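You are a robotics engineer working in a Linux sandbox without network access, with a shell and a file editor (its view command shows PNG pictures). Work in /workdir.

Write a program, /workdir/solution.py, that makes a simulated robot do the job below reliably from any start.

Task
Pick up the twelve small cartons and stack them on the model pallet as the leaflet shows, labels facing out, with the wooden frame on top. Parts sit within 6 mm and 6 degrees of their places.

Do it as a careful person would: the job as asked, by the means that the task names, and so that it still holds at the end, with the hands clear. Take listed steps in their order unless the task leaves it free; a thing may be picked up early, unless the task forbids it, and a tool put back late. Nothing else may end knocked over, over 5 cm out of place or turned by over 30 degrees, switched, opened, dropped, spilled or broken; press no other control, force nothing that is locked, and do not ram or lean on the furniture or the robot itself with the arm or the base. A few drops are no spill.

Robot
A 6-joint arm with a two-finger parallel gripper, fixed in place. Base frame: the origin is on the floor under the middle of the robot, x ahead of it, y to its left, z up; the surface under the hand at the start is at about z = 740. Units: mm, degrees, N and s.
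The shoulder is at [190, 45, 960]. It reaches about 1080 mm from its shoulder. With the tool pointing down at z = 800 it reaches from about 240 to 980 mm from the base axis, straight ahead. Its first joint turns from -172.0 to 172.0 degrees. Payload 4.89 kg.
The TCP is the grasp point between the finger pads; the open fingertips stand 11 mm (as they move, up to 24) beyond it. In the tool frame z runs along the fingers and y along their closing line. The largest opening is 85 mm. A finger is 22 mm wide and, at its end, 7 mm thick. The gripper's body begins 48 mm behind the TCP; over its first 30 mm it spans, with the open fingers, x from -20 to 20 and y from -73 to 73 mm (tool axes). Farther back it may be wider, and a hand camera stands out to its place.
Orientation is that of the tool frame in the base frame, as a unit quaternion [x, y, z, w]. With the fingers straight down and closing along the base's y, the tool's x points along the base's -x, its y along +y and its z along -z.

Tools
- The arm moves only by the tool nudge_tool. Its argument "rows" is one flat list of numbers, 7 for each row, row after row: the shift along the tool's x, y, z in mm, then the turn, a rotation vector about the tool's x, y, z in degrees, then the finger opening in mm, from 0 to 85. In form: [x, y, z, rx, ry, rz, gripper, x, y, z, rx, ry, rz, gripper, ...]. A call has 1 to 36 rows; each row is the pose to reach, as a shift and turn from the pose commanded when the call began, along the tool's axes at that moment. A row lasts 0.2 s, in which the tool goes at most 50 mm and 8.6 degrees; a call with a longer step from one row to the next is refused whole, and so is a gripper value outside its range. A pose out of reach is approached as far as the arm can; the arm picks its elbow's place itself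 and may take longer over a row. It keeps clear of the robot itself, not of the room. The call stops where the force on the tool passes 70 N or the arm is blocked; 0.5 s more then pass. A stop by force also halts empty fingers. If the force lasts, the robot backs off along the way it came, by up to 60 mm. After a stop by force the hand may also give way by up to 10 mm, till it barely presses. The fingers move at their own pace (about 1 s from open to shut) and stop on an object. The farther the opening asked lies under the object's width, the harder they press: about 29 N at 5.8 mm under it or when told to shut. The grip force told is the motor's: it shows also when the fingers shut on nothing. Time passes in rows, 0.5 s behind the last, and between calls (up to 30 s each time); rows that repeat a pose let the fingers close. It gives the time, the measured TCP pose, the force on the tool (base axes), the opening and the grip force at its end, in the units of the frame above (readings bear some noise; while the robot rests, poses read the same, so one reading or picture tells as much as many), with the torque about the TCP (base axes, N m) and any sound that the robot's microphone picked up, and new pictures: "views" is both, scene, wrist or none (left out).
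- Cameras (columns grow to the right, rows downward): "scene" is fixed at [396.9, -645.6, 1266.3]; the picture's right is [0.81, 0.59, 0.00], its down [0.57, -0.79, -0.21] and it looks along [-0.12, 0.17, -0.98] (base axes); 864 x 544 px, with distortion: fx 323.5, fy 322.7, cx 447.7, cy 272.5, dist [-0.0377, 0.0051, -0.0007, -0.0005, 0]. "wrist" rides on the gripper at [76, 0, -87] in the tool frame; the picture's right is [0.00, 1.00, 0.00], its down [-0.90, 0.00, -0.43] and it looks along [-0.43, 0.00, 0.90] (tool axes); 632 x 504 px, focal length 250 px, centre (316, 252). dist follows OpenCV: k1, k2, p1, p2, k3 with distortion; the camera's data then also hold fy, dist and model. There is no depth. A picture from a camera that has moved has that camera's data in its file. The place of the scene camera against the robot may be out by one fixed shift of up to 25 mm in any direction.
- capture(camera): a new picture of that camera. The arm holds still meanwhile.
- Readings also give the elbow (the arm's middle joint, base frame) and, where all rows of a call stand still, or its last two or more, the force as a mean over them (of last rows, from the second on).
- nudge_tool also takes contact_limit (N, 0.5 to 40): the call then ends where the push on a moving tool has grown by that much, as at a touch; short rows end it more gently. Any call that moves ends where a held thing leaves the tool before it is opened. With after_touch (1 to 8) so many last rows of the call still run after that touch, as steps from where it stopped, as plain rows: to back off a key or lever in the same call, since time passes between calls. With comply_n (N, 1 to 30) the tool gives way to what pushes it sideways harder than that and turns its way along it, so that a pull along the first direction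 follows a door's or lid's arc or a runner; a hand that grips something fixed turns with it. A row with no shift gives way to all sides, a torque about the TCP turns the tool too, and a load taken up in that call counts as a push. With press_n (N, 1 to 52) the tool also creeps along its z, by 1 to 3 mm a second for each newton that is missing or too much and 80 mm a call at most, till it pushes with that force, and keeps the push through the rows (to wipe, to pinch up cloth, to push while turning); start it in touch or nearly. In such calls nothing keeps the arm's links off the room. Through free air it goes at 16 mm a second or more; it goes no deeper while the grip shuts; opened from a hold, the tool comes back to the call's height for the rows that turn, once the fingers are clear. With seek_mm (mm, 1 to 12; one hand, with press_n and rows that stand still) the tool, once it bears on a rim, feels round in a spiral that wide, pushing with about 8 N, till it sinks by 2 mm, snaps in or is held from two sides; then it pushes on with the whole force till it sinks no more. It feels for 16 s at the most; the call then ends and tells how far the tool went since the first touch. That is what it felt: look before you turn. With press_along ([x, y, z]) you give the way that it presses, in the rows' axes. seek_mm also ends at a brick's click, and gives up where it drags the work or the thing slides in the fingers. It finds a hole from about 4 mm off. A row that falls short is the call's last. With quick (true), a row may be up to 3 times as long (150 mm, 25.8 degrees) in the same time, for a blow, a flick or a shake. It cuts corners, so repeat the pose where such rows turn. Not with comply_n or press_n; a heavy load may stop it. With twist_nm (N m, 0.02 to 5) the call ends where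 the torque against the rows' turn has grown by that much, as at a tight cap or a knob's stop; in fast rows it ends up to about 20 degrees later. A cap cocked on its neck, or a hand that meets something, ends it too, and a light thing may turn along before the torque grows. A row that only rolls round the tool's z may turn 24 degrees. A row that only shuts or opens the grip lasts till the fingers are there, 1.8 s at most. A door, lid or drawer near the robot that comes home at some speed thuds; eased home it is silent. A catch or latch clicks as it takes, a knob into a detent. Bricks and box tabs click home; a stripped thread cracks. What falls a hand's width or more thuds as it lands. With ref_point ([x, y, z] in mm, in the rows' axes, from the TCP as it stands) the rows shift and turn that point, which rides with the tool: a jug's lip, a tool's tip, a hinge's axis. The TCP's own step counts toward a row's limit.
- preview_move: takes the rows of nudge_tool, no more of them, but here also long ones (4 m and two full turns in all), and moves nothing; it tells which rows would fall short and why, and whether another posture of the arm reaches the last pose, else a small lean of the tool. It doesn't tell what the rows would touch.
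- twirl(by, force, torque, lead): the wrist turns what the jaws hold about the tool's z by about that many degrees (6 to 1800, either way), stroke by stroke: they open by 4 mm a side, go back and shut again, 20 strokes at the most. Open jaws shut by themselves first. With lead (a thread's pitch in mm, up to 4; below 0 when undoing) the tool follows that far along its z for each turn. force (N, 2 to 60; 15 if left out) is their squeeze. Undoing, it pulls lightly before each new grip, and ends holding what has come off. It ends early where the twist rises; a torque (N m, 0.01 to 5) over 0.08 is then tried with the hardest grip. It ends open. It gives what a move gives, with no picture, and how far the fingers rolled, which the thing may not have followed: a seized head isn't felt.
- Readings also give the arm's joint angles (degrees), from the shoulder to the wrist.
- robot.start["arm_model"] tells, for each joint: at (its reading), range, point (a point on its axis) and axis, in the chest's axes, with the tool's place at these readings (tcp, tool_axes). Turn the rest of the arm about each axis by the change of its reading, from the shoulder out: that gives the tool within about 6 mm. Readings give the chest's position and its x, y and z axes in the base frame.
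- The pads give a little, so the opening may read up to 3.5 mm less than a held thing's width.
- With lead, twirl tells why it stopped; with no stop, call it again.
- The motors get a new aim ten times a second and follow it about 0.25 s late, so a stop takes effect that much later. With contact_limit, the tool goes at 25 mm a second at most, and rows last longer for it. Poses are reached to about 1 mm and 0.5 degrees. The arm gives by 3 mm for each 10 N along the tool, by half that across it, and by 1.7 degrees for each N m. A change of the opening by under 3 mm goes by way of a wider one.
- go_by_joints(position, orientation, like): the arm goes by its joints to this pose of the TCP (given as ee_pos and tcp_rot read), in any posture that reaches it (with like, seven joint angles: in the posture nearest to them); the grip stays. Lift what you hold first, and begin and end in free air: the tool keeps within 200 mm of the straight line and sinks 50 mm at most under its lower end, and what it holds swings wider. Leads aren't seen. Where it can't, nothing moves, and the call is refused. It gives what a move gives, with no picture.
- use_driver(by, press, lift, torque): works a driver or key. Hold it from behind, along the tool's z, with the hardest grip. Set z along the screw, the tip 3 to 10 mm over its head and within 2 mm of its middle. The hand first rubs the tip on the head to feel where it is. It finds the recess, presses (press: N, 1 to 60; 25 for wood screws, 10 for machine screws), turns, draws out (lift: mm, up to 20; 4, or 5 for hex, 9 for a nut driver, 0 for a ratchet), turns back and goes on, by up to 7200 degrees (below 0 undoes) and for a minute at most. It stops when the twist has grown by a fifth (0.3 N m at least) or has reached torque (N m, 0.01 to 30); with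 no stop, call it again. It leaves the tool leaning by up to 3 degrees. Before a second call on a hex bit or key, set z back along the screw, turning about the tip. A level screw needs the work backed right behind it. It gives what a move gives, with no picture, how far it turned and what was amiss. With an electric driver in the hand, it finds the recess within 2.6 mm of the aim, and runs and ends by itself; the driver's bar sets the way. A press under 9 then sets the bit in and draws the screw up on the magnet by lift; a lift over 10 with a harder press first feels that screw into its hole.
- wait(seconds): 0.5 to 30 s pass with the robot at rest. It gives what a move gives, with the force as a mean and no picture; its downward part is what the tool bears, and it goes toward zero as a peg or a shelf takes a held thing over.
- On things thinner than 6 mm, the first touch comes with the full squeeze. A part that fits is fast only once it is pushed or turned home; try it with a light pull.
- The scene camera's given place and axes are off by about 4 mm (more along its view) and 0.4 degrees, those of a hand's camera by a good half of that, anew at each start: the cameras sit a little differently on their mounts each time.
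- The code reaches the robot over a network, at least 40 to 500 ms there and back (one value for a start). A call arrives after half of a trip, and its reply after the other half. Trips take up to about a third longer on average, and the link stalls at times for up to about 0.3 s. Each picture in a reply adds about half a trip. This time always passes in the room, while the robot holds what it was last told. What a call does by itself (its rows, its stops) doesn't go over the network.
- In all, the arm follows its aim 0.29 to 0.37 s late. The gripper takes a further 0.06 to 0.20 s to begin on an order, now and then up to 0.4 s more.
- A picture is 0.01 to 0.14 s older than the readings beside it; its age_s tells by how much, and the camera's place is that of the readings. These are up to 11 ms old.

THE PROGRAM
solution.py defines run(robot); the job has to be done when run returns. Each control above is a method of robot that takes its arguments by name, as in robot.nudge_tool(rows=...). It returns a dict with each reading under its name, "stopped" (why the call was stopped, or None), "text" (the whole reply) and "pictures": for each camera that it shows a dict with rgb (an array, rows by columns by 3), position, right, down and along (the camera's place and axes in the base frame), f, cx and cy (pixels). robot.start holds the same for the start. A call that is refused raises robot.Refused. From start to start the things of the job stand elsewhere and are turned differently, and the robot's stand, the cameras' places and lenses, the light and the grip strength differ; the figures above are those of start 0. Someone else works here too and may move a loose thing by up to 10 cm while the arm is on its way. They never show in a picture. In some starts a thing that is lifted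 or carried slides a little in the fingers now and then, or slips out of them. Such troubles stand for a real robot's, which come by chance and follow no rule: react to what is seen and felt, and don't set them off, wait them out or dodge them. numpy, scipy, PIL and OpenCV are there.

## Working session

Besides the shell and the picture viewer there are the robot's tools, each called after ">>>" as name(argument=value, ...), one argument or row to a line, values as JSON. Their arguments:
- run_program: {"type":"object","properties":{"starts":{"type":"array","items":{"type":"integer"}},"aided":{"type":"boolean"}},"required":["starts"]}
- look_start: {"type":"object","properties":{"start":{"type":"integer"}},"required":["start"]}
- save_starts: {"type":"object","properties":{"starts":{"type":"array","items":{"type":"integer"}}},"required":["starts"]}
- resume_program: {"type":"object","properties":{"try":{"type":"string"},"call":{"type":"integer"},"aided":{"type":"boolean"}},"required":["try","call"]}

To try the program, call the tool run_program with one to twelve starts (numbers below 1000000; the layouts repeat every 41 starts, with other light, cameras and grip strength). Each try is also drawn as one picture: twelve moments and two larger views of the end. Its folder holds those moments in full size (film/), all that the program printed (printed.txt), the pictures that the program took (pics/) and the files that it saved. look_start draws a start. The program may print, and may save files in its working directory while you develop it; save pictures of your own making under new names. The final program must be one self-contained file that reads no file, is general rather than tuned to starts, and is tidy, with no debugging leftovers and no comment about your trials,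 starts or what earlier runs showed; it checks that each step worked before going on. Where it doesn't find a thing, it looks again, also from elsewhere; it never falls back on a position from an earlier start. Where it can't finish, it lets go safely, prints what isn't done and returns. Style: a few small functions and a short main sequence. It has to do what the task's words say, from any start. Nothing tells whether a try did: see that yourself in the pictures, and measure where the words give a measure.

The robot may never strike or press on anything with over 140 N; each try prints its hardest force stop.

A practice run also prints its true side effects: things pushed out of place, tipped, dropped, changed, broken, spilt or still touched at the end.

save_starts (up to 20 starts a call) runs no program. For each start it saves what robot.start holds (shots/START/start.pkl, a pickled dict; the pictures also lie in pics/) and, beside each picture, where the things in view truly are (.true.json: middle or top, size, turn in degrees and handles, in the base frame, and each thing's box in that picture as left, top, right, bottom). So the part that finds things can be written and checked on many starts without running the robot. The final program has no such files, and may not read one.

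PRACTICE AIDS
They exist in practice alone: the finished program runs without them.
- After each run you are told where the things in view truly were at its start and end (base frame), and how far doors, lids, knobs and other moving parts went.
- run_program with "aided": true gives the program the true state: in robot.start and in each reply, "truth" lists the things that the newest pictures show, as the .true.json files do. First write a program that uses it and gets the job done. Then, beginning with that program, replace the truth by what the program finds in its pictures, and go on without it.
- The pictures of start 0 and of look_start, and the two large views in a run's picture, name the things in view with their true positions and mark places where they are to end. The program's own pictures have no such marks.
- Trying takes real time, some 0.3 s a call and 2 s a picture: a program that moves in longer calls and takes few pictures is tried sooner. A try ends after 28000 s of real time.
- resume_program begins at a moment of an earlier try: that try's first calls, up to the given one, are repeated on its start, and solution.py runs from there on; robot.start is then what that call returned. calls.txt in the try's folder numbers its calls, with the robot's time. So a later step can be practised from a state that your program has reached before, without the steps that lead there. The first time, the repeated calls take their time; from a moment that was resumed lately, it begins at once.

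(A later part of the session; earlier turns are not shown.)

View /workdir/dev/a.png

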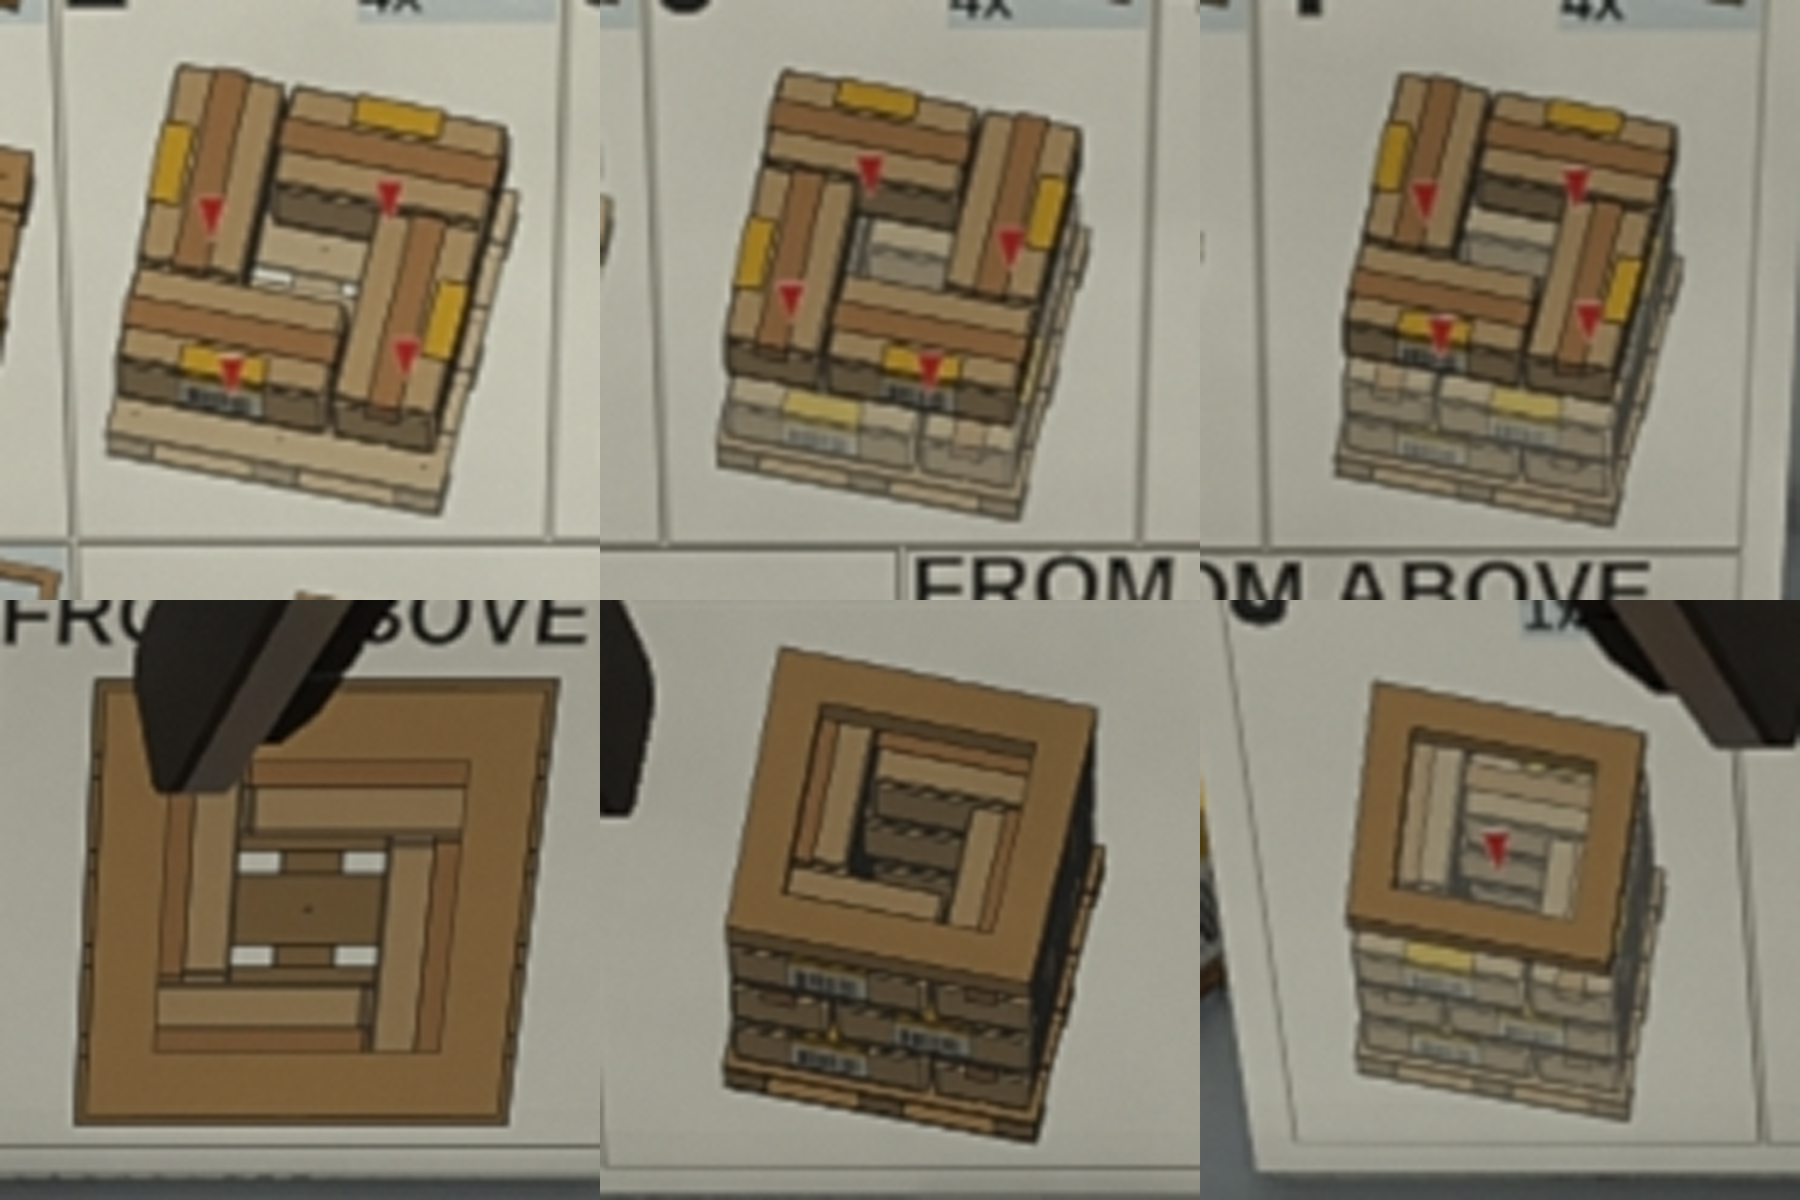

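```bash
cd /workdir; python3 - <<'E'
import pickle,json,numpy as np,cv2
def things(s):
    T={}
    for c in ['scene','wrist']:
        for x in json.load(open(f'/workdir/shots/{s}/pics/000_{c}.true.json'))['things']: T[(x['name'],tuple(x['centre']))]=x
    return list(T.values())
def poly(x):
    a=np.radians(x['yaw']);R=np.array([[np.cos(a),-np.sin(a)],[np.sin(a),np.cos(a)]])
    return (np.array([[1,1],[-1,1],[-1,-1],[1,-1]])*np.array(x['size'][:2])/2)@R.T+x['centre'][:2]
def gap(a,b):
    return min(min(-cv2.pointPolygonTest(q.astype('f4'),tuple(map(float,p)),True) for p in r) for q,r in((a,b),(b,a)))
for s in range(40):
    T=things(s); d=pickle.load(open(f'/workdir/shots/{s}/start.pkl','rb'))
    ax=np.array(d['arm_model']['point'][0][:2])
    C=[t for t in T if t['name']=='small carton'];F=[t for t in T if t['name']=='top frame'][0];P=[t for t in T if t['name']=='model pallet']
    r=sorted(np.hypot(*(np.array(t['centre'][:2])-ax)) for t in C)
    g=min(gap(poly(a),poly(b)) for i,a in enumerate(C) for b in C[:i])
    gf=min(gap(poly(a),poly(F)) for a in C)
    gp=np.round(sorted(gap(poly(a),poly(P[0])) for a in C)).astype(int) if P else None
    print(s,ax,len(C),np.round(r[:1]+r[-3:]),'frame',int(np.hypot(*(np.array(F['centre'][:2])-ax))),'gap',int(g),int(gf),gp,{t['tilt'] for t in T},{tuple(t['size']) for t in C})
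E
```

```text
0 [60.  0.] 12 [378. 817. 818. 937.] frame 575 gap 26 69 [ 23  60  64  66  69 157 173 198 227 239 256 283] {0} {(100.0, 50.0, 42.0)}
1 [60.  0.] 12 [480. 843. 862. 901.] frame 733 gap 22 54 [ 45  48  51  66  75  78 139 185 215 224 261 276] {0} {(100.0, 50.0, 42.0)}
2 [60.  0.] 12 [ 502.  825.  938. 1019.] frame 751 gap 37 46 None {0} {(100.0, 50.0, 42.0)}
3 [60.  0.] 12 [ 557.  888.  914. 1021.] frame 822 gap 22 98 [ 32  42  55  62  64  95 116 175 190 244 281 287] {0} {(100.0, 50.0, 42.0)}
4 [60.  0.] 12 [ 553.  879.  932. 1008.] frame 724 gap 37 87 None {0} {(100.0, 50.0, 42.0)}
5 [60.  0.] 12 [450. 777. 811. 926.] frame 605 gap 17 49 [ 42  51  51  53  67  88 106 131 242 256 262 297] {0} {(100.0, 50.0, 42.0)}
6 [60.  0.] 12 [ 599.  872.  940. 1003.] frame 859 gap 17 64 [ 42  54  65  92  93 111 172 201 208 246 283 319] {0} {(100.0, 50.0, 42.0)}
7 [60.  0.] 12 [423. 751. 774. 777.] frame 552 gap 25 23 [ 46  50  60  62  69  72 159 172 196 206 242 262] {0} {(100.0, 50.0, 42.0)}
8 [60.  0.] 12 [438. 767. 788. 832.] frame 730 gap 21 69 None {0} {(100.0, 50.0, 42.0)}
9 [60.  0.] 12 [538. 864. 892. 984.] frame 865 gap 16 143 [ 40  46  49  50  74  99 128 147 197 235 249 314] {0} {(100.0, 50.0, 42.0)}
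10 [60.  0.] 12 [449. 836. 853. 861.] frame 623 gap 40 59 [ 43  52  53  69  89 118 150 221 237 239 289 319] {0} {(100.0, 50.0, 42.0)}
11 [60.  0.] 12 [498. 817. 878. 957.] frame 865 gap 25 92 [ 65  69  69  70  88 120 123 202 203 234 243 343] {0} {(100.0, 50.0, 42.0)}
12 [60.  0.] 12 [457. 777. 821. 947.] frame 752 gap 25 80 [ 37  38  48  52 104 107 125 165 182 217 230 273] {0} {(100.0, 50.0, 42.0)}
13 [60.  0.] 12 [453. 762. 853. 892.] frame 704 gap 30 27 [ 39  41  53  59  75 124 138 201 226 227 269 275] {0} {(100.0, 50.0, 42.0)}
14 [60.  0.] 12 [500. 827. 885. 933.] frame 719 gap 20 86 [ 31  32  35  53  64  89 105 128 131 177 221 271] {0} {(100.0, 50.0, 42.0)}
15 [60.  0.] 12 [463. 785. 813. 889.] frame 678 gap 19 53 [ 44  46  56  63  66  83  90 135 214 237 253 259] {0} {(100.0, 50.0, 42.0)}
16 [60.  0.] 12 [541. 834. 873. 900.] frame 757 gap 15 74 [ 41  45  46  58  61  68  81  82 129 251 257 333] {0} {(100.0, 50.0, 42.0)}
17 [60.  0.] 12 [445. 746. 784. 837.] frame 895 gap 35 35 [ 39  39  48  59  65  79  82  84 226 241 253 302] {0} {(100.0, 50.0, 42.0)}
18 [60.  0.] 12 [ 563.  865.  870. 1026.] frame 831 gap 21 86 None {0} {(100.0, 50.0, 42.0)}
19 [60.  0.] 12 [ 578.  927.  952. 1040.] frame 684 gap 21 33 None {0} {(100.0, 50.0, 42.0)}
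20 [60.  0.] 12 [489. 836. 838. 914.] frame 799 gap 24 54 [ 29  40  63  87  87 113 117 161 234 254 258 320] {0} {(100.0, 50.0, 42.0)}
21 [60.  0.] 12 [501. 829. 855. 892.] frame 689 gap 28 46 [ 37  38  49  63  71  82 106 227 230 248 264 319] {0} {(100.0, 50.0, 42.0)}
22 [60.  0.] 12 [549. 869. 886. 953.] frame 874 gap 16 115 None {0} {(100.0, 50.0, 42.0)}
23 [60.  0.] 12 [ 579.  874.  907. 1002.] frame 866 gap 27 60 None {0} {(100.0, 50.0, 42.0)}
24 [60.  0.] 12 [402. 750. 767. 887.] frame 645 gap 18 44 [ 26  32  34  49  57  69 163 179 205 213 229 255] {0} {(100.0, 50.0, 42.0)}
25 [60.  0.] 12 [511. 817. 860. 936.] frame 790 gap 15 31 [ 17  57  66  67  69  80  88 169 181 225 229 242] {0} {(100.0, 50.0, 42.0)}
26 [60.  0.] 12 [444. 808. 819. 872.] frame 719 gap 17 90 [ 15  61  71  75  78  87 107 165 205 206 295 332] {0} {(100.0, 50.0, 42.0)}
27 [60.  0.] 12 [467. 793. 833. 957.] frame 753 gap 32 83 None {0} {(100.0, 50.0, 42.0)}
28 [60.  0.] 12 [ 523.  849.  893. 1026.] frame 837 gap 21 47 [ 24  51  58  59  63 130 155 176 198 246 296 352] {0} {(100.0, 50.0, 42.0)}
29 [60.  0.] 12 [539. 860. 898. 908.] frame 740 gap 21 62 None {0} {(100.0, 50.0, 42.0)}
30 [60.  0.] 12 [439. 784. 879. 890.] frame 706 gap 17 73 None {0} {(100.0, 50.0, 42.0)}
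31 [60.  0.] 10 [ 542.  913.  990. 1014.] frame 700 gap 18 108 None {0} {(100.0, 50.0, 42.0)}
32 [60.  0.] 12 [545. 962. 976. 997.] frame 827 gap 19 73 None {0} {(100.0, 50.0, 42.0)}
33 [60.  0.] 12 [ 594.  901.  932. 1035.] frame 823 gap 26 60 None {0} {(100.0, 50.0, 42.0)}
34 [60.  0.] 12 [554. 859. 886. 968.] frame 714 gap 30 93 [ 36  36  50  88  89  90 129 134 195 235 280 360] {0} {(100.0, 50.0, 42.0)}
35 [60.  0.] 12 [550. 878. 886. 958.] frame 866 gap 34 40 None {0} {(100.0, 50.0, 42.0)}
36 [60.  0.] 12 [451. 752. 788. 838.] frame 707 gap 23 89 None {0} {(100.0, 50.0, 42.0)}
37 [60.  0.] 12 [507. 867. 935. 953.] frame 811 gap 24 67 [ 39  46  65  78  88 101 104 199 246 256 261 314] {0} {(100.0, 50.0, 42.0)}
38 [60.  0.] 12 [516. 828. 865. 904.] frame 735 gap 27 64 None {0} {(100.0, 50.0, 42.0)}
39 [60.  0.] 12 [448. 768. 778. 854.] frame 800 gap 33 72 [ 45  73  74  81  84  85  87  99 228 255 283 370] {0} {(100.0, 50.0, 42.0)}
```

```bash
cd /workdir; cat > dev/common.py <<'E'
import pickle,json,numpy as np,cv2
def things(s):
    T={}
    for c in ['scene','wrist']:
        for x in json.load(open(f'/workdir/shots/{s}/pics/000_{c}.true.json'))['things']: T[(x['name'],tuple(x['centre']))]=x
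    return list(T.values())
def start(s): return pickle.load(open(f'/workdir/shots/{s}/start.pkl','rb'))
E
python3 - <<'E'
import sys; sys.path.insert(0,'/workdir/dev')
from common import *
from scipy.spatial.transform import Rotation as Rot
def R_(yaw,pitch,roll=0):
    c,s=np.cos(np.radians(yaw)),np.sin(np.radians(yaw))
    return np.array([[c,s,0],[s,-c,0],[0,0,-1.]])@Rot.from_euler('XY',[roll,pitch],degrees=True).as_matrix()
def ext(p,R):
    W=p-242*R[:,2]-[60,0,960]
    j=np.arctan2(W[1],W[0])-np.arcsin(134/np.hypot(W[0],W[1]))
    u=np.array([np.cos(j),np.sin(j),0]);a=np.array([-u[1],u[0],0])
    e=np.cross(R[:,2],a);e/=np.linalg.norm(e)
    V=W-100*e
    return np.hypot(V@u,V[2])
for s in range(40):
    for t in things(s):
        if t['name']!='small carton': continue
        c=np.array(t['centre']);r=np.hypot(c[0]-60,c[1])
        if r<915: continue
        ang=(t['yaw']-np.degrees(np.arctan2(c[1],c[0]-60))+90)%180-90
        d=np.array([np.cos(np.radians(t['yaw'])),np.sin(np.radians(t['yaw'])),0])
        out=[]
        for roll in (0,10,20,30):
            best=None
            for pi in sorted(range(-60,61,5),key=abs):
                e=min(ext(c+d*o+[0,0,dz],R_(t['yaw'],pi,ro)) for o in(-25,25) for ro in(-roll,roll) for dz in (30,))
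                if e<808: best=pi;break
            out.append(best)
        print(s,int(r),'ang',int(ang),out)
E
```

```text
0 937 ang -13 [0, 0, 0, 0]
2 1018 ang -83 [None, None, None, 0]
2 937 ang -58 [-5, 0, 0, 0]
3 1021 ang -87 [None, None, None, 0]
4 1007 ang -65 [None, None, 10, 0]
4 931 ang 4 [0, 0, 0, 0]
5 925 ang 57 [0, 0, 0, 0]
6 1003 ang -56 [None, 25, 5, 0]
6 940 ang -30 [5, 0, 0, 0]
9 984 ang 74 [None, None, 0, 0]
11 956 ang -41 [10, 0, 0, 0]
12 946 ang -65 [15, 0, 0, 0]
14 933 ang 77 [-20, 0, 0, 0]
18 1026 ang 75 [None, None, None, 0]
19 927 ang -41 [0, 0, 0, 0]
19 1039 ang -82 [None, None, None, None]
19 951 ang -22 [-5, 0, 0, 0]
22 953 ang -56 [15, 0, 0, 0]
23 1001 ang -81 [None, None, None, 0]
25 935 ang -77 [30, 0, 0, 0]
27 957 ang 53 [15, 0, 0, 0]
28 1025 ang -39 [35, 25, 15, 10]
31 989 ang 49 [-25, -15, 0, 0]
31 1013 ang -70 [None, None, -20, 0]
32 996 ang -63 [None, -25, 0, 0]
32 976 ang 38 [-15, -5, 0, 0]
32 962 ang 21 [10, 5, 0, 0]
33 932 ang -56 [5, 0, 0, 0]
33 1035 ang -56 [None, None, -30, -10]
34 968 ang -52 [-20, -5, 0, 0]
35 958 ang 1 [5, 5, 5, 10]
37 934 ang 64 [-10, 0, 0, 0]
37 952 ang -15 [5, 5, 0, 0]
```

```bash
cd /workdir; cat > solution.py <<'E'
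import numpy as np, pickle
from scipy.spatial.transform import Rotation as Rot

def down(yaw, pitch=0):
    c,s=np.cos(np.radians(yaw)),np.sin(np.radians(yaw))
    R=np.array([[c,s,0],[s,-c,0],[0,0,-1.]])
    return R@Rot.from_euler('y',pitch,degrees=True).as_matrix()

def run(robot):
    st=[robot.start]; log=[]
    def go(p,R,views=None,g=85,hold=2):
        r=st[0]; p0=np.array(r['ee_pos']); R0=Rot.from_quat(r['tcp_rot']).as_matrix()
        d=R0.T@(np.array(p,float)-p0); rv=Rot.from_matrix(R0.T@R).as_rotvec(degrees=True)
        n=int(max(np.linalg.norm(d)/40,np.linalg.norm(rv)/8))+1
        rows=[]
        for i in list(range(1,n+1))+[n]*hold: rows+=list(d*i/n)+list(rv*i/n)+[g]
        kw={'views':views} if views else {}
        st[0]=r=robot.nudge_tool(rows=[float(x) for x in rows],**kw)
        e=Rot.from_matrix(Rot.from_quat(r['tcp_rot']).as_matrix()@R.T).as_rotvec(degrees=True)
        print(r['time_s'],np.round(p),'err',np.round(np.array(r['ee_pos'])-p,1),np.round(e,2),r['stopped'],r['opening'],r['joint angles']); log.append(r)
    go([440,-680,1100],down(130,-45))
    R=down(130,-89.9)
    go([440,-680,1100],R,'both')
    go([440,-680,1100],R,'both',66,5)
    go([440,-680,1100],R,'both',50,5)
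    go([440,-680,1100],R,'both',0,5)
    R2=R@Rot.from_euler('z',90,degrees=True).as_matrix()
    go([440,-680,1100],R2,'both',50,5)
    R3=R@Rot.from_euler('z',180,degrees=True).as_matrix()
    go([440,-680,1100],R3,'both',66,5)
    go([440,-680,1100],R2)
    go([440,-680,1100],R)
    go([440,-600,1000],down(130))
    for k in range(3): go([463,-463,900],down(135),hold=0)
    for k in range(3): print(robot.wait(seconds=1)['ee_pos'])
    for k in range(3): go([464,-463,900],down(135),hold=0)
    for k in range(3): go([464,-463,850],down(135),hold=1)
    for k in range(3): go([364,-563,850],down(225),hold=1)
    for k in range(3): go([364,-562,850],down(226),hold=1)
    for k in range(3): go([364,-561,850],down(226),hold=1)
    pickle.dump(log,open('log.pkl','wb'))
E
```

```text
(no output)
```

>>> run_program(
  starts=[26],
  aided=true,
)

```text
start 26: the program ran to its end; ended at 56 s after 31 calls; force stops 0; side effects: none; picture: runs/005_start26/film.png
truly, at the start (base frame, mm): small carton middle [369.0, -344.0, 761.0], turned 114.0 degrees; small carton middle [244.0, -495.0, 761.0], turned -161.0 degrees; small carton middle [295.0, -596.0, 761.0], turned 29.0 degrees; small carton middle [480.0, -690.0, 761.0], turned -141.0 degrees; small carton middle [59.0, -681.0, 761.0], turned 138.0 degrees; small carton middle [260.0, -707.0, 761.0], turned 128.0 degrees; small carton middle [369.0, -815.0, 761.0], turned -106.0 degrees; small carton middle [199.0, -807.0, 761.0], turned -97.0 degrees; small carton middle [543.0, -177.0, 761.0], turned 155.0 degrees; small carton middle [436.0, -237.0, 761.0], turned -130.0 degrees; small carton middle [596.0, -309.0, 761.0], turned -59.0 degrees; small carton middle [707.0, -372.0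, 761.0], turned -156.0 degrees; top frame middle [771.0, -107.0, 748.0], turned -42.0 degrees; model pallet middle [463.0, -463.0, 755.0], turned -135.0 degrees
truly, at the end (base frame, mm): small carton middle [369.0, -344.0, 761.0], turned 114.0 degrees; small carton middle [244.0, -495.0, 761.0], turned -161.0 degrees; small carton middle [295.0, -596.0, 761.0], turned 29.0 degrees; small carton middle [480.0, -690.0, 761.0], turned -141.0 degrees; small carton middle [59.0, -681.0, 761.0], turned 138.0 degrees; small carton middle [260.0, -707.0, 761.0], turned 128.0 degrees; small carton middle [369.0, -815.0, 761.0], turned -106.0 degrees; small carton middle [199.0, -807.0, 761.0], turned -97.0 degrees; small carton middle [543.0, -177.0, 761.0], turned 155.0 degrees; small carton middle [436.0, -237.0, 761.0], turned -130.0 degrees; small carton middle [596.0, -309.0, 761.0], turned -59.0 degrees; small carton middle [707.0, -372.0, 761.0], turned -156.0 degrees; top frame middle [771.0, -107.0, 748.0], turned -42.0 degrees; model pallet middle [463.0, -463.0, 755.0], turned -135.0 degrees; leaflet middle [691.0, -718.0, 873.0], turned -132.0 degrees
0.01  0.13] None 85.2 [-79.8, 38.6, 0.0, 99.6, 228.2, 60.1, 90.0]
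25.9 [ 440 -680 1100] err [-0.6  0.2  0.8] [0.07 0.05 0.06] None 85.2 [-80.0, 38.4, 0.0, 99.7, 227.9, 59.9, -0.1]
29.4 [ 440 -600 1000] err [ 0.6 -1.8 -2.3] [-0.26 -0.01 -0.05] None 85.2 [-68.5, 30.6, 0.0, 72.2, 103.0, 90.1, -18.5]
31.1 [ 463 -463  900] err [3.3 2.6 2.6] [ 0.12 -0.3   0.23] None 85.2 [-61.3, 23.0, 0.0, 98.9, 121.8, 89.6, -16.5]
32.1 [ 463 -463  900] err [-1.2 -0.5  0.2] [-0.02  0.26 -0.39] None 85.2 [-61.6, 23.2, 0.0, 99.0, 122.0, 90.2, -16.2]
33.0 [ 463 -463  900] err [-0.4 -0.2 -0.8] [ 0.17 -0.19  0.08] None 85.2 [-61.7, 23.2, 0.0, 99.1, 122.3, 89.8, -16.8]
[462.6, -463.2, 899.3]
[462.6, -463.2, 899.3]
[462.6, -463.2, 899.3]
38.7 [ 464 -463  900] err [-0.3  0.2 -0.1] [-0.02  0.26  0.08] None 85.2 [-61.4, 23.2, 0.0, 98.8, 122.0, 90.3, -16.5]
39.6 [ 464 -463  900] err [ 0.1 -0.6 -0.1] [ 0.17 -0.19  0.08] None 85.2 [-61.6, 23.3, 0.0, 98.8, 122.1, 89.8, -16.7]
40.5 [ 464 -463  900] err [-0.7  1.1  1.2] [-0.47  0.07  0.08] None 85.2 [-61.4, 22.9, 0.0, 99.3, 122.7, 90.3, -16.5]
41.9 [ 464 -463  850] err [-1.7  0.5 -2. ] [ 0.17 -0.19 -0.39] None 85.2 [-61.7, 27.2, 0.0, 101.9, 129.0, 89.8, -16.3]
43.0 [ 464 -463  850] err [ 1.  -0.8  0.5] [-0.02  0.26  0.08] None 85.2 [-61.3, 27.4, 0.0, 101.2, 128.5, 90.3, -16.4]
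44.1 [ 464 -463  850] err [-0.8 -0.1  0.2] [ 0.17 -0.19  0.08] None 85.2 [-61.7, 27.2, 0.0, 101.7, 128.8, 89.8, -16.8]
47.5 [ 364 -563  850] err [ 2.3 -1.8  1.5] [ 0.06  0.15 -0.08] None 85.2 [-73.5, 30.2, 0.0, 96.3, 126.5, 90.1, -118.4]
48.6 [ 364 -563  850] err [-0.8  0.8  0.1] [-0.04  0.11  0.28] None 85.2 [-73.7, 29.9, 0.0, 97.2, 127.1, 90.1, -119.1]
49.7 [ 364 -563  850] err [-0.5 -0.1  0.1] [ 0.06  0.15 -0.23] None 85.2 [-73.7, 30.0, 0.0, 97.0, 127.0, 90.2, -118.5]
50.8 [ 364 -562  850] err [-0.4  0.9 -0.5] [-0.08 -0.41 -0.1 ] None 85.2 [-73.8, 29.8, 0.0, 97.5, 127.5, 89.7, -119.8]
52.0 [ 364 -562  850] err [ 0.2 -0.1  0.2] [-0.2   0.17  0.41] None 85.2 [-73.6, 29.9, 0.0, 97.2, 127.3, 90.2, -120.0]
53.1 [ 364 -562  850] err [ 0.  -0.2 -0.7] [-0.19  0.17 -0.1 ] None 85.2 [-73.6, 30.0, 0.0, 97.3, 127.4, 90.2, -119.5]
54.2 [ 364 -561  850] err [-0.2  0.3  0.7] [ 0.45 -0.18 -0.1 ] None 85.2 [-73.8, 29.8, 0.0, 97.1, 126.6, 89.8, -119.7]
55.3 [ 364 -561  850] err [ 0.1 -0.7 -0.6] [-0.08 -0.41 -0.1 ] None 85.2 [-73.8, 29.9, 0.0, 97.4, 127.4, 89.7, -119.7]
56.4 [ 364 -561  850] err [-0.3  0.1  0.8] [-0.19  0.17  0.01] None 85.2 [-73.6, 29.7, 0.0, 97.5, 127.3, 90.2, -119.5]
```

```bash
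cd /workdir; cat > dev/prof.py <<'E'
import pickle,numpy as np,cv2
from scipy.spatial.transform import Rotation as Rot
L=[r for r in pickle.load(open('runs/005_start26/log.pkl','rb')) if r.get('pictures')]
out=[]
for i in [0,1,2,3,4,5]:
    r=L[i];c=r['pictures']['scene'];p=np.array(r['ee_pos']);R=Rot.from_quat(r['tcp_rot']).as_matrix()
    ax=0 if i==4 else 1
    a,z=np.meshgrid(np.arange(-150,150,.5),np.arange(-250,50,.5))
    P=p+a[...,None]*R[:,ax]+z[...,None]*R[:,2]
    Q=(P-c['position'])@np.array([c['right'],c['down'],c['along']]).T
    x,y=Q[...,0]/Q[...,2],Q[...,1]/Q[...,2];r2=x*x+y*y;k=1+c['dist'][0]*r2+c['dist'][1]*r2*r2
    im=cv2.remap(c['rgb'][:,:,::-1],(c['f']*x*k+c['cx']).astype('f4'),(c['fy']*y*k+c['cy']).astype('f4'),cv2.INTER_CUBIC)
    im=(255*(im/255.)**.6).astype('u1')
    for v in range(-150,150,50): cv2.line(im,((v+150)*2,0),((v+150)*2,600),(0,0,255),1)
    for v in range(-250,50,50): cv2.line(im,(0,(v+250)*2),(600,(v+250)*2),(0,0,255),1)
    out.append(im); print(np.round(R.T@(c['position']-p)))
cv2.imwrite('dev/a.png',np.vstack([np.hstack(out[:3]),np.hstack(out[3:])]))
E
python3 dev/prof.py
```

```text
[-327.  -12.  -54.]
[-327.   -8.  -55.]
[-326.   -9.  -53.]
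[-326.   -8.  -57.]
[-12. 327. -56.]
[324.  34. -58.]
```

View /workdir/dev/a.png

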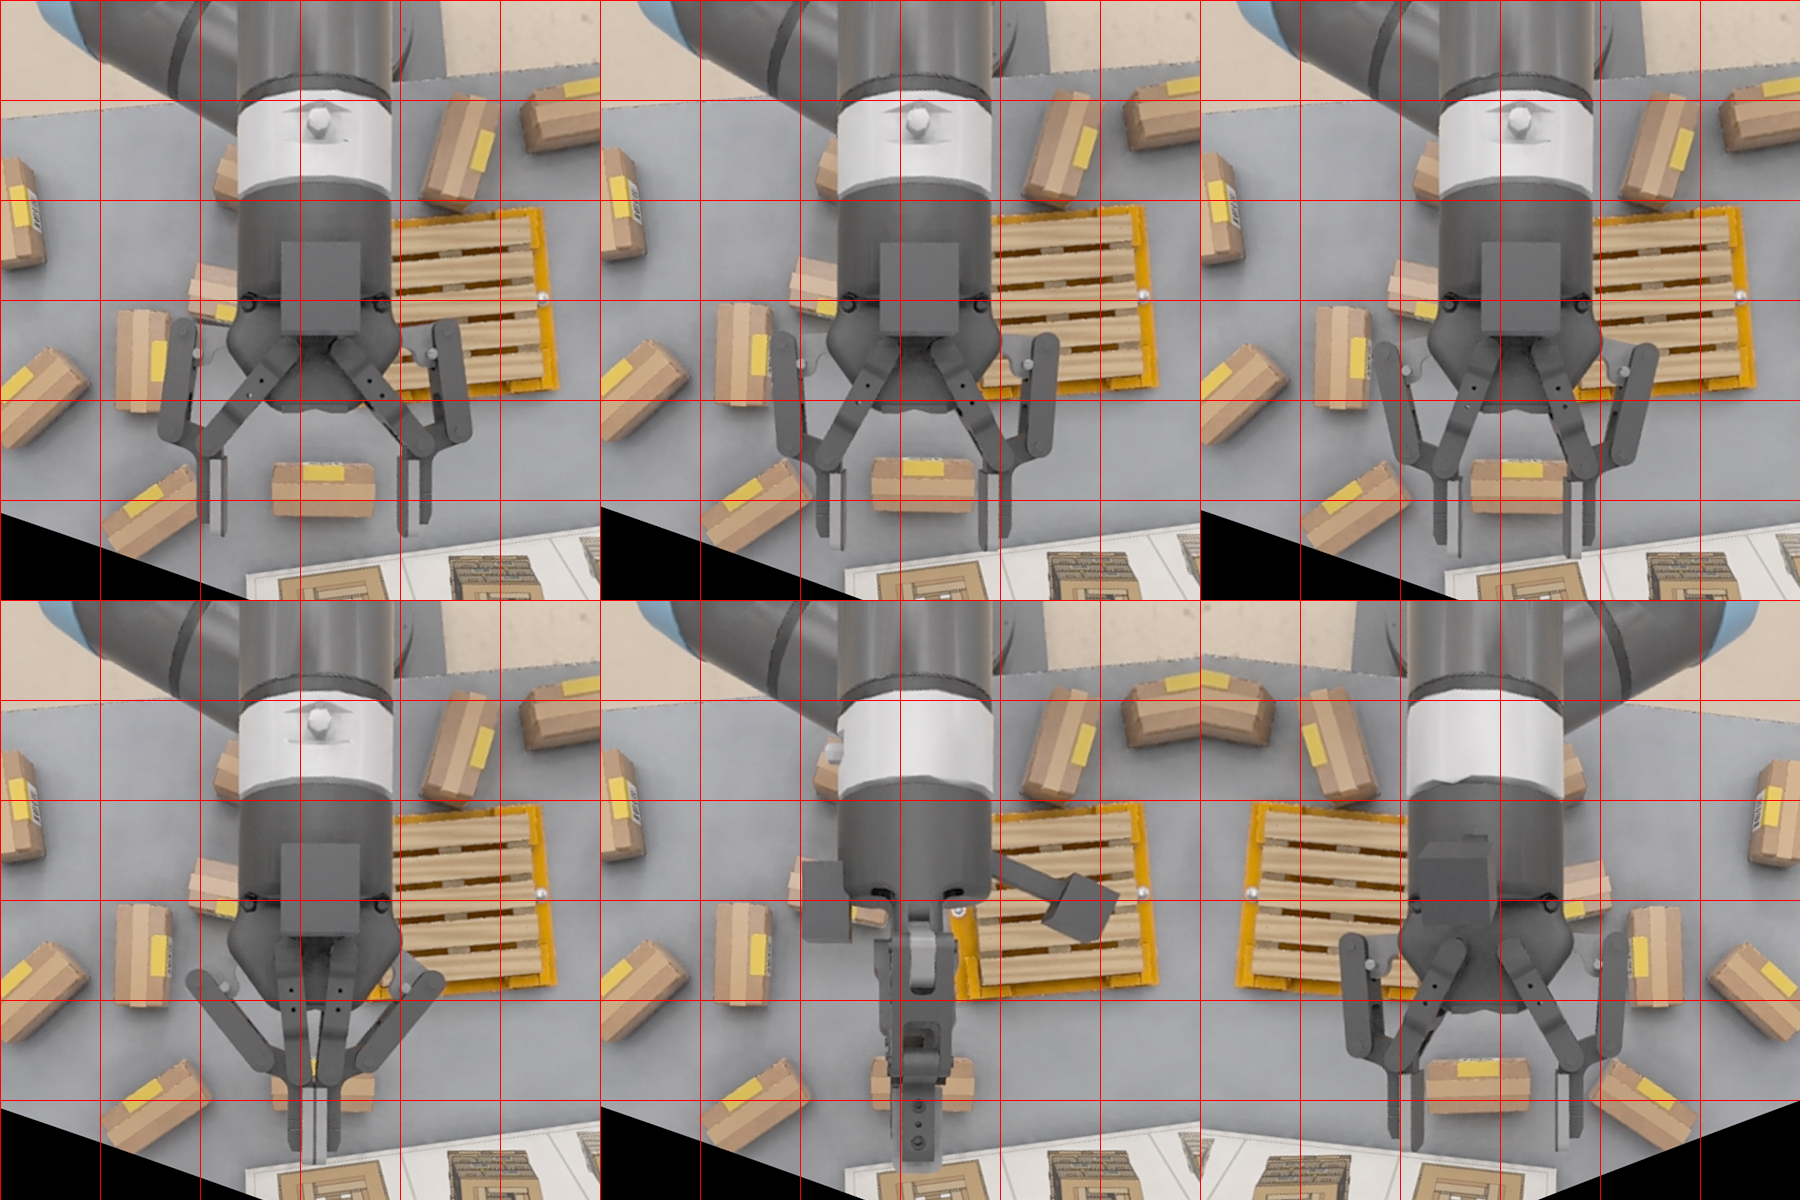

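```bash
cd /workdir; cat > solution.py <<'E'
import numpy as np, pickle
from scipy.spatial.transform import Rotation as Rot

def down(yaw, pitch=0):
    c,s=np.cos(np.radians(yaw)),np.sin(np.radians(yaw))
    R=np.array([[c,s,0],[s,-c,0],[0,0,-1.]])
    return R@Rot.from_euler('y',pitch,degrees=True).as_matrix()

def run(robot):
    st=[robot.start]; log=[]
    def go(p,R,views=None,g=85,hold=2,step=40,**kw):
        r=st[0]; p0=np.array(r['ee_pos']); R0=Rot.from_quat(r['tcp_rot']).as_matrix()
        d=R0.T@(np.array(p,float)-p0); rv=Rot.from_matrix(R0.T@R).as_rotvec(degrees=True)
        n=int(max(np.linalg.norm(d)/step,np.linalg.norm(rv)/8))+1
        rows=[]
        for i in list(range(1,n+1))+[n]*hold: rows+=list(d*i/n)+list(rv*i/n)+[g]
        if views: kw['views']=views
        st[0]=r=robot.nudge_tool(rows=[float(x) for x in rows],**kw)
        e=Rot.from_matrix(Rot.from_quat(r['tcp_rot']).as_matrix()@R.T).as_rotvec(degrees=True)
        print(r['time_s'],np.round(p),'err',np.round(np.array(r['ee_pos'])-p,1),np.round(e,2),r['stopped'],r['opening'],r['force'],r['joint angles']); log.append(r)
        if kw.get('contact_limit') or kw.get('press_n'): print(r['text'])
        return r
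    C=[t for t in robot.start['truth'] if t['name']=='small carton']
    c=max(C,key=lambda t:np.hypot(t['centre'][0]-60,t['centre'][1])); print(c)
    p=np.array(c['centre'],float); u=p-[60,0,p[2]]; u/=np.linalg.norm(u); b=np.degrees(np.arctan2(u[1],u[0]))
    R=down(b+180,-45)
    tip=lambda q: q-R[:,2]*24.5-R[:,0]*11
    q=p+u*8; q[2]=782
    go(tip(q+[0,0,120]-u*250),R,'both',0)
    go(tip(q+[0,0,25]),R,'both',0)
    r=go(tip(q-[0,0,5]),R,'both',0,step=3,contact_limit=3)
    r=go(np.array(r['ee_pos'])-u*130,R,'both',0,step=6,press_n=5,press_along=list(R.T@[0,0,-1]))
    r=go(np.array(r['ee_pos'])+[0,0,100],R,'both',0)
    S=robot.start['pictures']['scene']['position']; print(S)
    u=np.array([S[0]-60,S[1],0]); u/=np.linalg.norm(u); b=np.degrees(np.arctan2(u[1],u[0]))
    q=S+u*150; q[2]=950
    go(q,down(b+180),'both')
    go(q+[0,0,0],down(b+180,-90),'both')
    go(q+[0,0,50],down(b+180,-130),'both')
    go(q+[0,0,0],down(b+180,-60))
    q=S*1.; q[2]=930
    go(q,down(b+180),'both')
    go(q+[0,0,220],down(b+180),'both',step=8,contact_limit=5)
    pickle.dump(log,open('log.pkl','wb'))
E
```

```text
(no output)
```

>>> run_program(
  starts=[3],
  aided=true,
)

```text
start 3: the program ran to its end; ended at 40 s after 11 calls; force stops 0; side effects: none; picture: runs/006_start3/film.png
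truly, at the start (base frame, mm): small carton middle [308.0, -520.0, 761.0], turned -157.0 degrees; small carton middle [416.0, -428.0, 761.0], turned -149.0 degrees; small carton middle [458.0, -658.0, 761.0], turned -158.0 degrees; small carton middle [550.0, -725.0, 761.0], turned -100.0 degrees; small carton middle [167.0, -667.0, 761.0], turned 20.0 degrees; small carton middle [263.0, -725.0, 761.0], turned 51.0 degrees; small carton middle [358.0, -745.0, 761.0], turned -144.0 degrees; small carton middle [468.0, -936.0, 761.0], turned 26.0 degrees; small carton middle [515.0, -337.0, 761.0], turned -170.0 degrees; small carton middle [884.0, -396.0, 761.0], turned 35.0 degrees; small carton middle [744.0, -567.0, 761.0], turned -141.0 degrees; small carton middle [687.0, -304.0, 761.0], turned -44.0 degrees; top frame middle [869.0, -149.0, 748.0], turned -44.0 degrees; model pallet middle [569.0, -499.0, 755.0], turned -135.0 degrees
truly, at the end (base frame, mm): small carton middle [308.0, -520.0, 761.0], turned -157.0 degrees; small carton middle [416.0, -428.0, 761.0], turned -149.0 degrees; small carton middle [458.0, -658.0, 761.0], turned -158.0 degrees; small carton middle [550.0, -725.0, 761.0], turned -100.0 degrees; small carton middle [167.0, -667.0, 761.0], turned 20.0 degrees; small carton middle [263.0, -725.0, 761.0], turned 51.0 degrees; small carton middle [358.0, -745.0, 761.0], turned -144.0 degrees; small carton middle [418.0, -821.0, 761.0], turned 26.0 degrees; small carton middle [515.0, -337.0, 761.0], turned -170.0 degrees; small carton middle [884.0, -396.0, 761.0], turned 35.0 degrees; small carton middle [744.0, -567.0, 761.0], turned -141.0 degrees; small carton middle [687.0, -304.0, 761.0], turned -44.0 degrees
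 [-0.3, -1.0, 0.3]
ft_torque: [-0.03, 0.03, -0.01]
opening: 0.0
grasp_force: 31.6
joint angles: [-75.4, 75.1, 0.0, 39.3, 159.1, 83.9, -6.2]
elbow: [169.5, -393.1, 1068.6]
joints allow a turn about the tool's z of: [180.0, -160.0]
chest position: [-0.0, -0.1, 959.8]
chest axes: [[1.0, 0.0, 0.0], [0.0, 1.0, 0.0], [0.0, 0.0, 1.0]]
stopped in row 12: the force on the tool changed by as much as was asked; the commanded pose now lies on the row's line, as far along as the tool got
15.3 [ 416. -816.  806.] err [ 0.3 -0.2  0. ] [-0.33 -0.12 -0.22] None 0.0 [0.8, -1.4, 5.6] [-77.0, 58.0, 0.0, 77.4, 180.2, 82.7, -7.4]
time_s: 15.3
ee_pos: [416.6, -816.4, 806.4]
tcp_rot: [0.507, 0.771, -0.212, 0.322]
force: [0.8, -1.4, 5.6]
mean force: [0.64, -1.46, 4.44]
ft_torque: [-0.05, -0.07, 0.0]
opening: 0.0
grasp_force: 31.6
joint angles: [-77.0, 58.0, 0.0, 77.4, 180.2, 82.7, -7.4]
elbow: [147.5, -353.4, 1184.8]
joints allow a turn about the tool's z of: [180.0, -160.0]
chest position: [-0.0, -0.0, 959.8]
chest axes: [[1.0, 0.0, 0.0], [0.0, 1.0, -0.0001], [0.0, 0.0001, 1.0]]
17.2 [ 417. -816.  906.] err [ 0.3  0.4 -2.8] [-0.13  0.04  0.27] None 0.0 [0.7, 0.4, 0.4] [-77.1, 49.0, 0.0, 77.6, 171.2, 82.3, -7.8]
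[ 231.9 -505.5 1269.3]
19.7 [ 280. -648.  950.] err [ 0.7  0.7 -1.2] [0.29 0.21 0.18] None 84.8 [-0.9, 0.0, 0.1] [-82.4, 28.9, 0.0, 82.1, 110.8, 90.1, -11.3]
23.4 [ 280. -648.  950.] err [-0.8 -1.   2.2] [ 0.01 -0.4  -0.32] None 84.8 [0.4, -0.9, -0.4] [-88.8, 50.2, 0.0, 115.7, 256.1, 72.7, 0.5]
24.9 [ 280. -648. 1000.] err [  0.6  -0.8 -26.5] [21.54  7.39 -0.32] None 84.8 [-0.2, -0.6, -0.5] [-88.2, 58.1, 0.0, 106.6, 272.6, 74.0, 5.0]
27.4 [ 280. -648.  950.] err [ 0.3 -1.8  1. ] [ 0.01 -0.32  0.2 ] None 84.8 [0.7, 0.9, 0.7] [-87.7, 30.1, 0.0, 120.6, 209.7, 75.5, -8.3]
30.1 [ 232. -506.  930.] err [-1.7  0.7 -2. ] [-0.12  0.23  0.18] None 84.8 [0.8, -0.3, 0.8] [-85.8, 11.2, 0.0, 110.7, 122.0, 90.2, -14.9]
40.3 [ 232. -506. 1150.] err [1.1 2.2 1.1] [-0.03  0.16 -0.23] None 84.8 [0.8, 0.2, -0.1] [-85.5, 3.1, 0.0, 85.6, 88.8, 90.2, -14.1]
time_s: 40.3
ee_pos: [233.0, -503.3, 1151.1]
tcp_rot: [0.584, 0.812, -0.001, -0.001]
force: [0.8, 0.2, -0.1]
mean force: [-0.01, 0.2, -0.1]
ft_torque: [0.02, 0.0, -0.02]
opening: 84.8
grasp_force: 0.1
joint angles: [-85.5, 3.1, 0.0, 85.6, 88.8, 90.2, -14.1]
elbow: [70.4, -23.7, 1381.9]
joints allow a turn about the tool's z of: [190.0, -160.0]
chest position: [-0.0, -0.1, 959.8]
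chest axes: [[1.0, 0.0, 0.0], [0.0, 1.0, 0.0], [0.0, 0.0, 1.0]]
```

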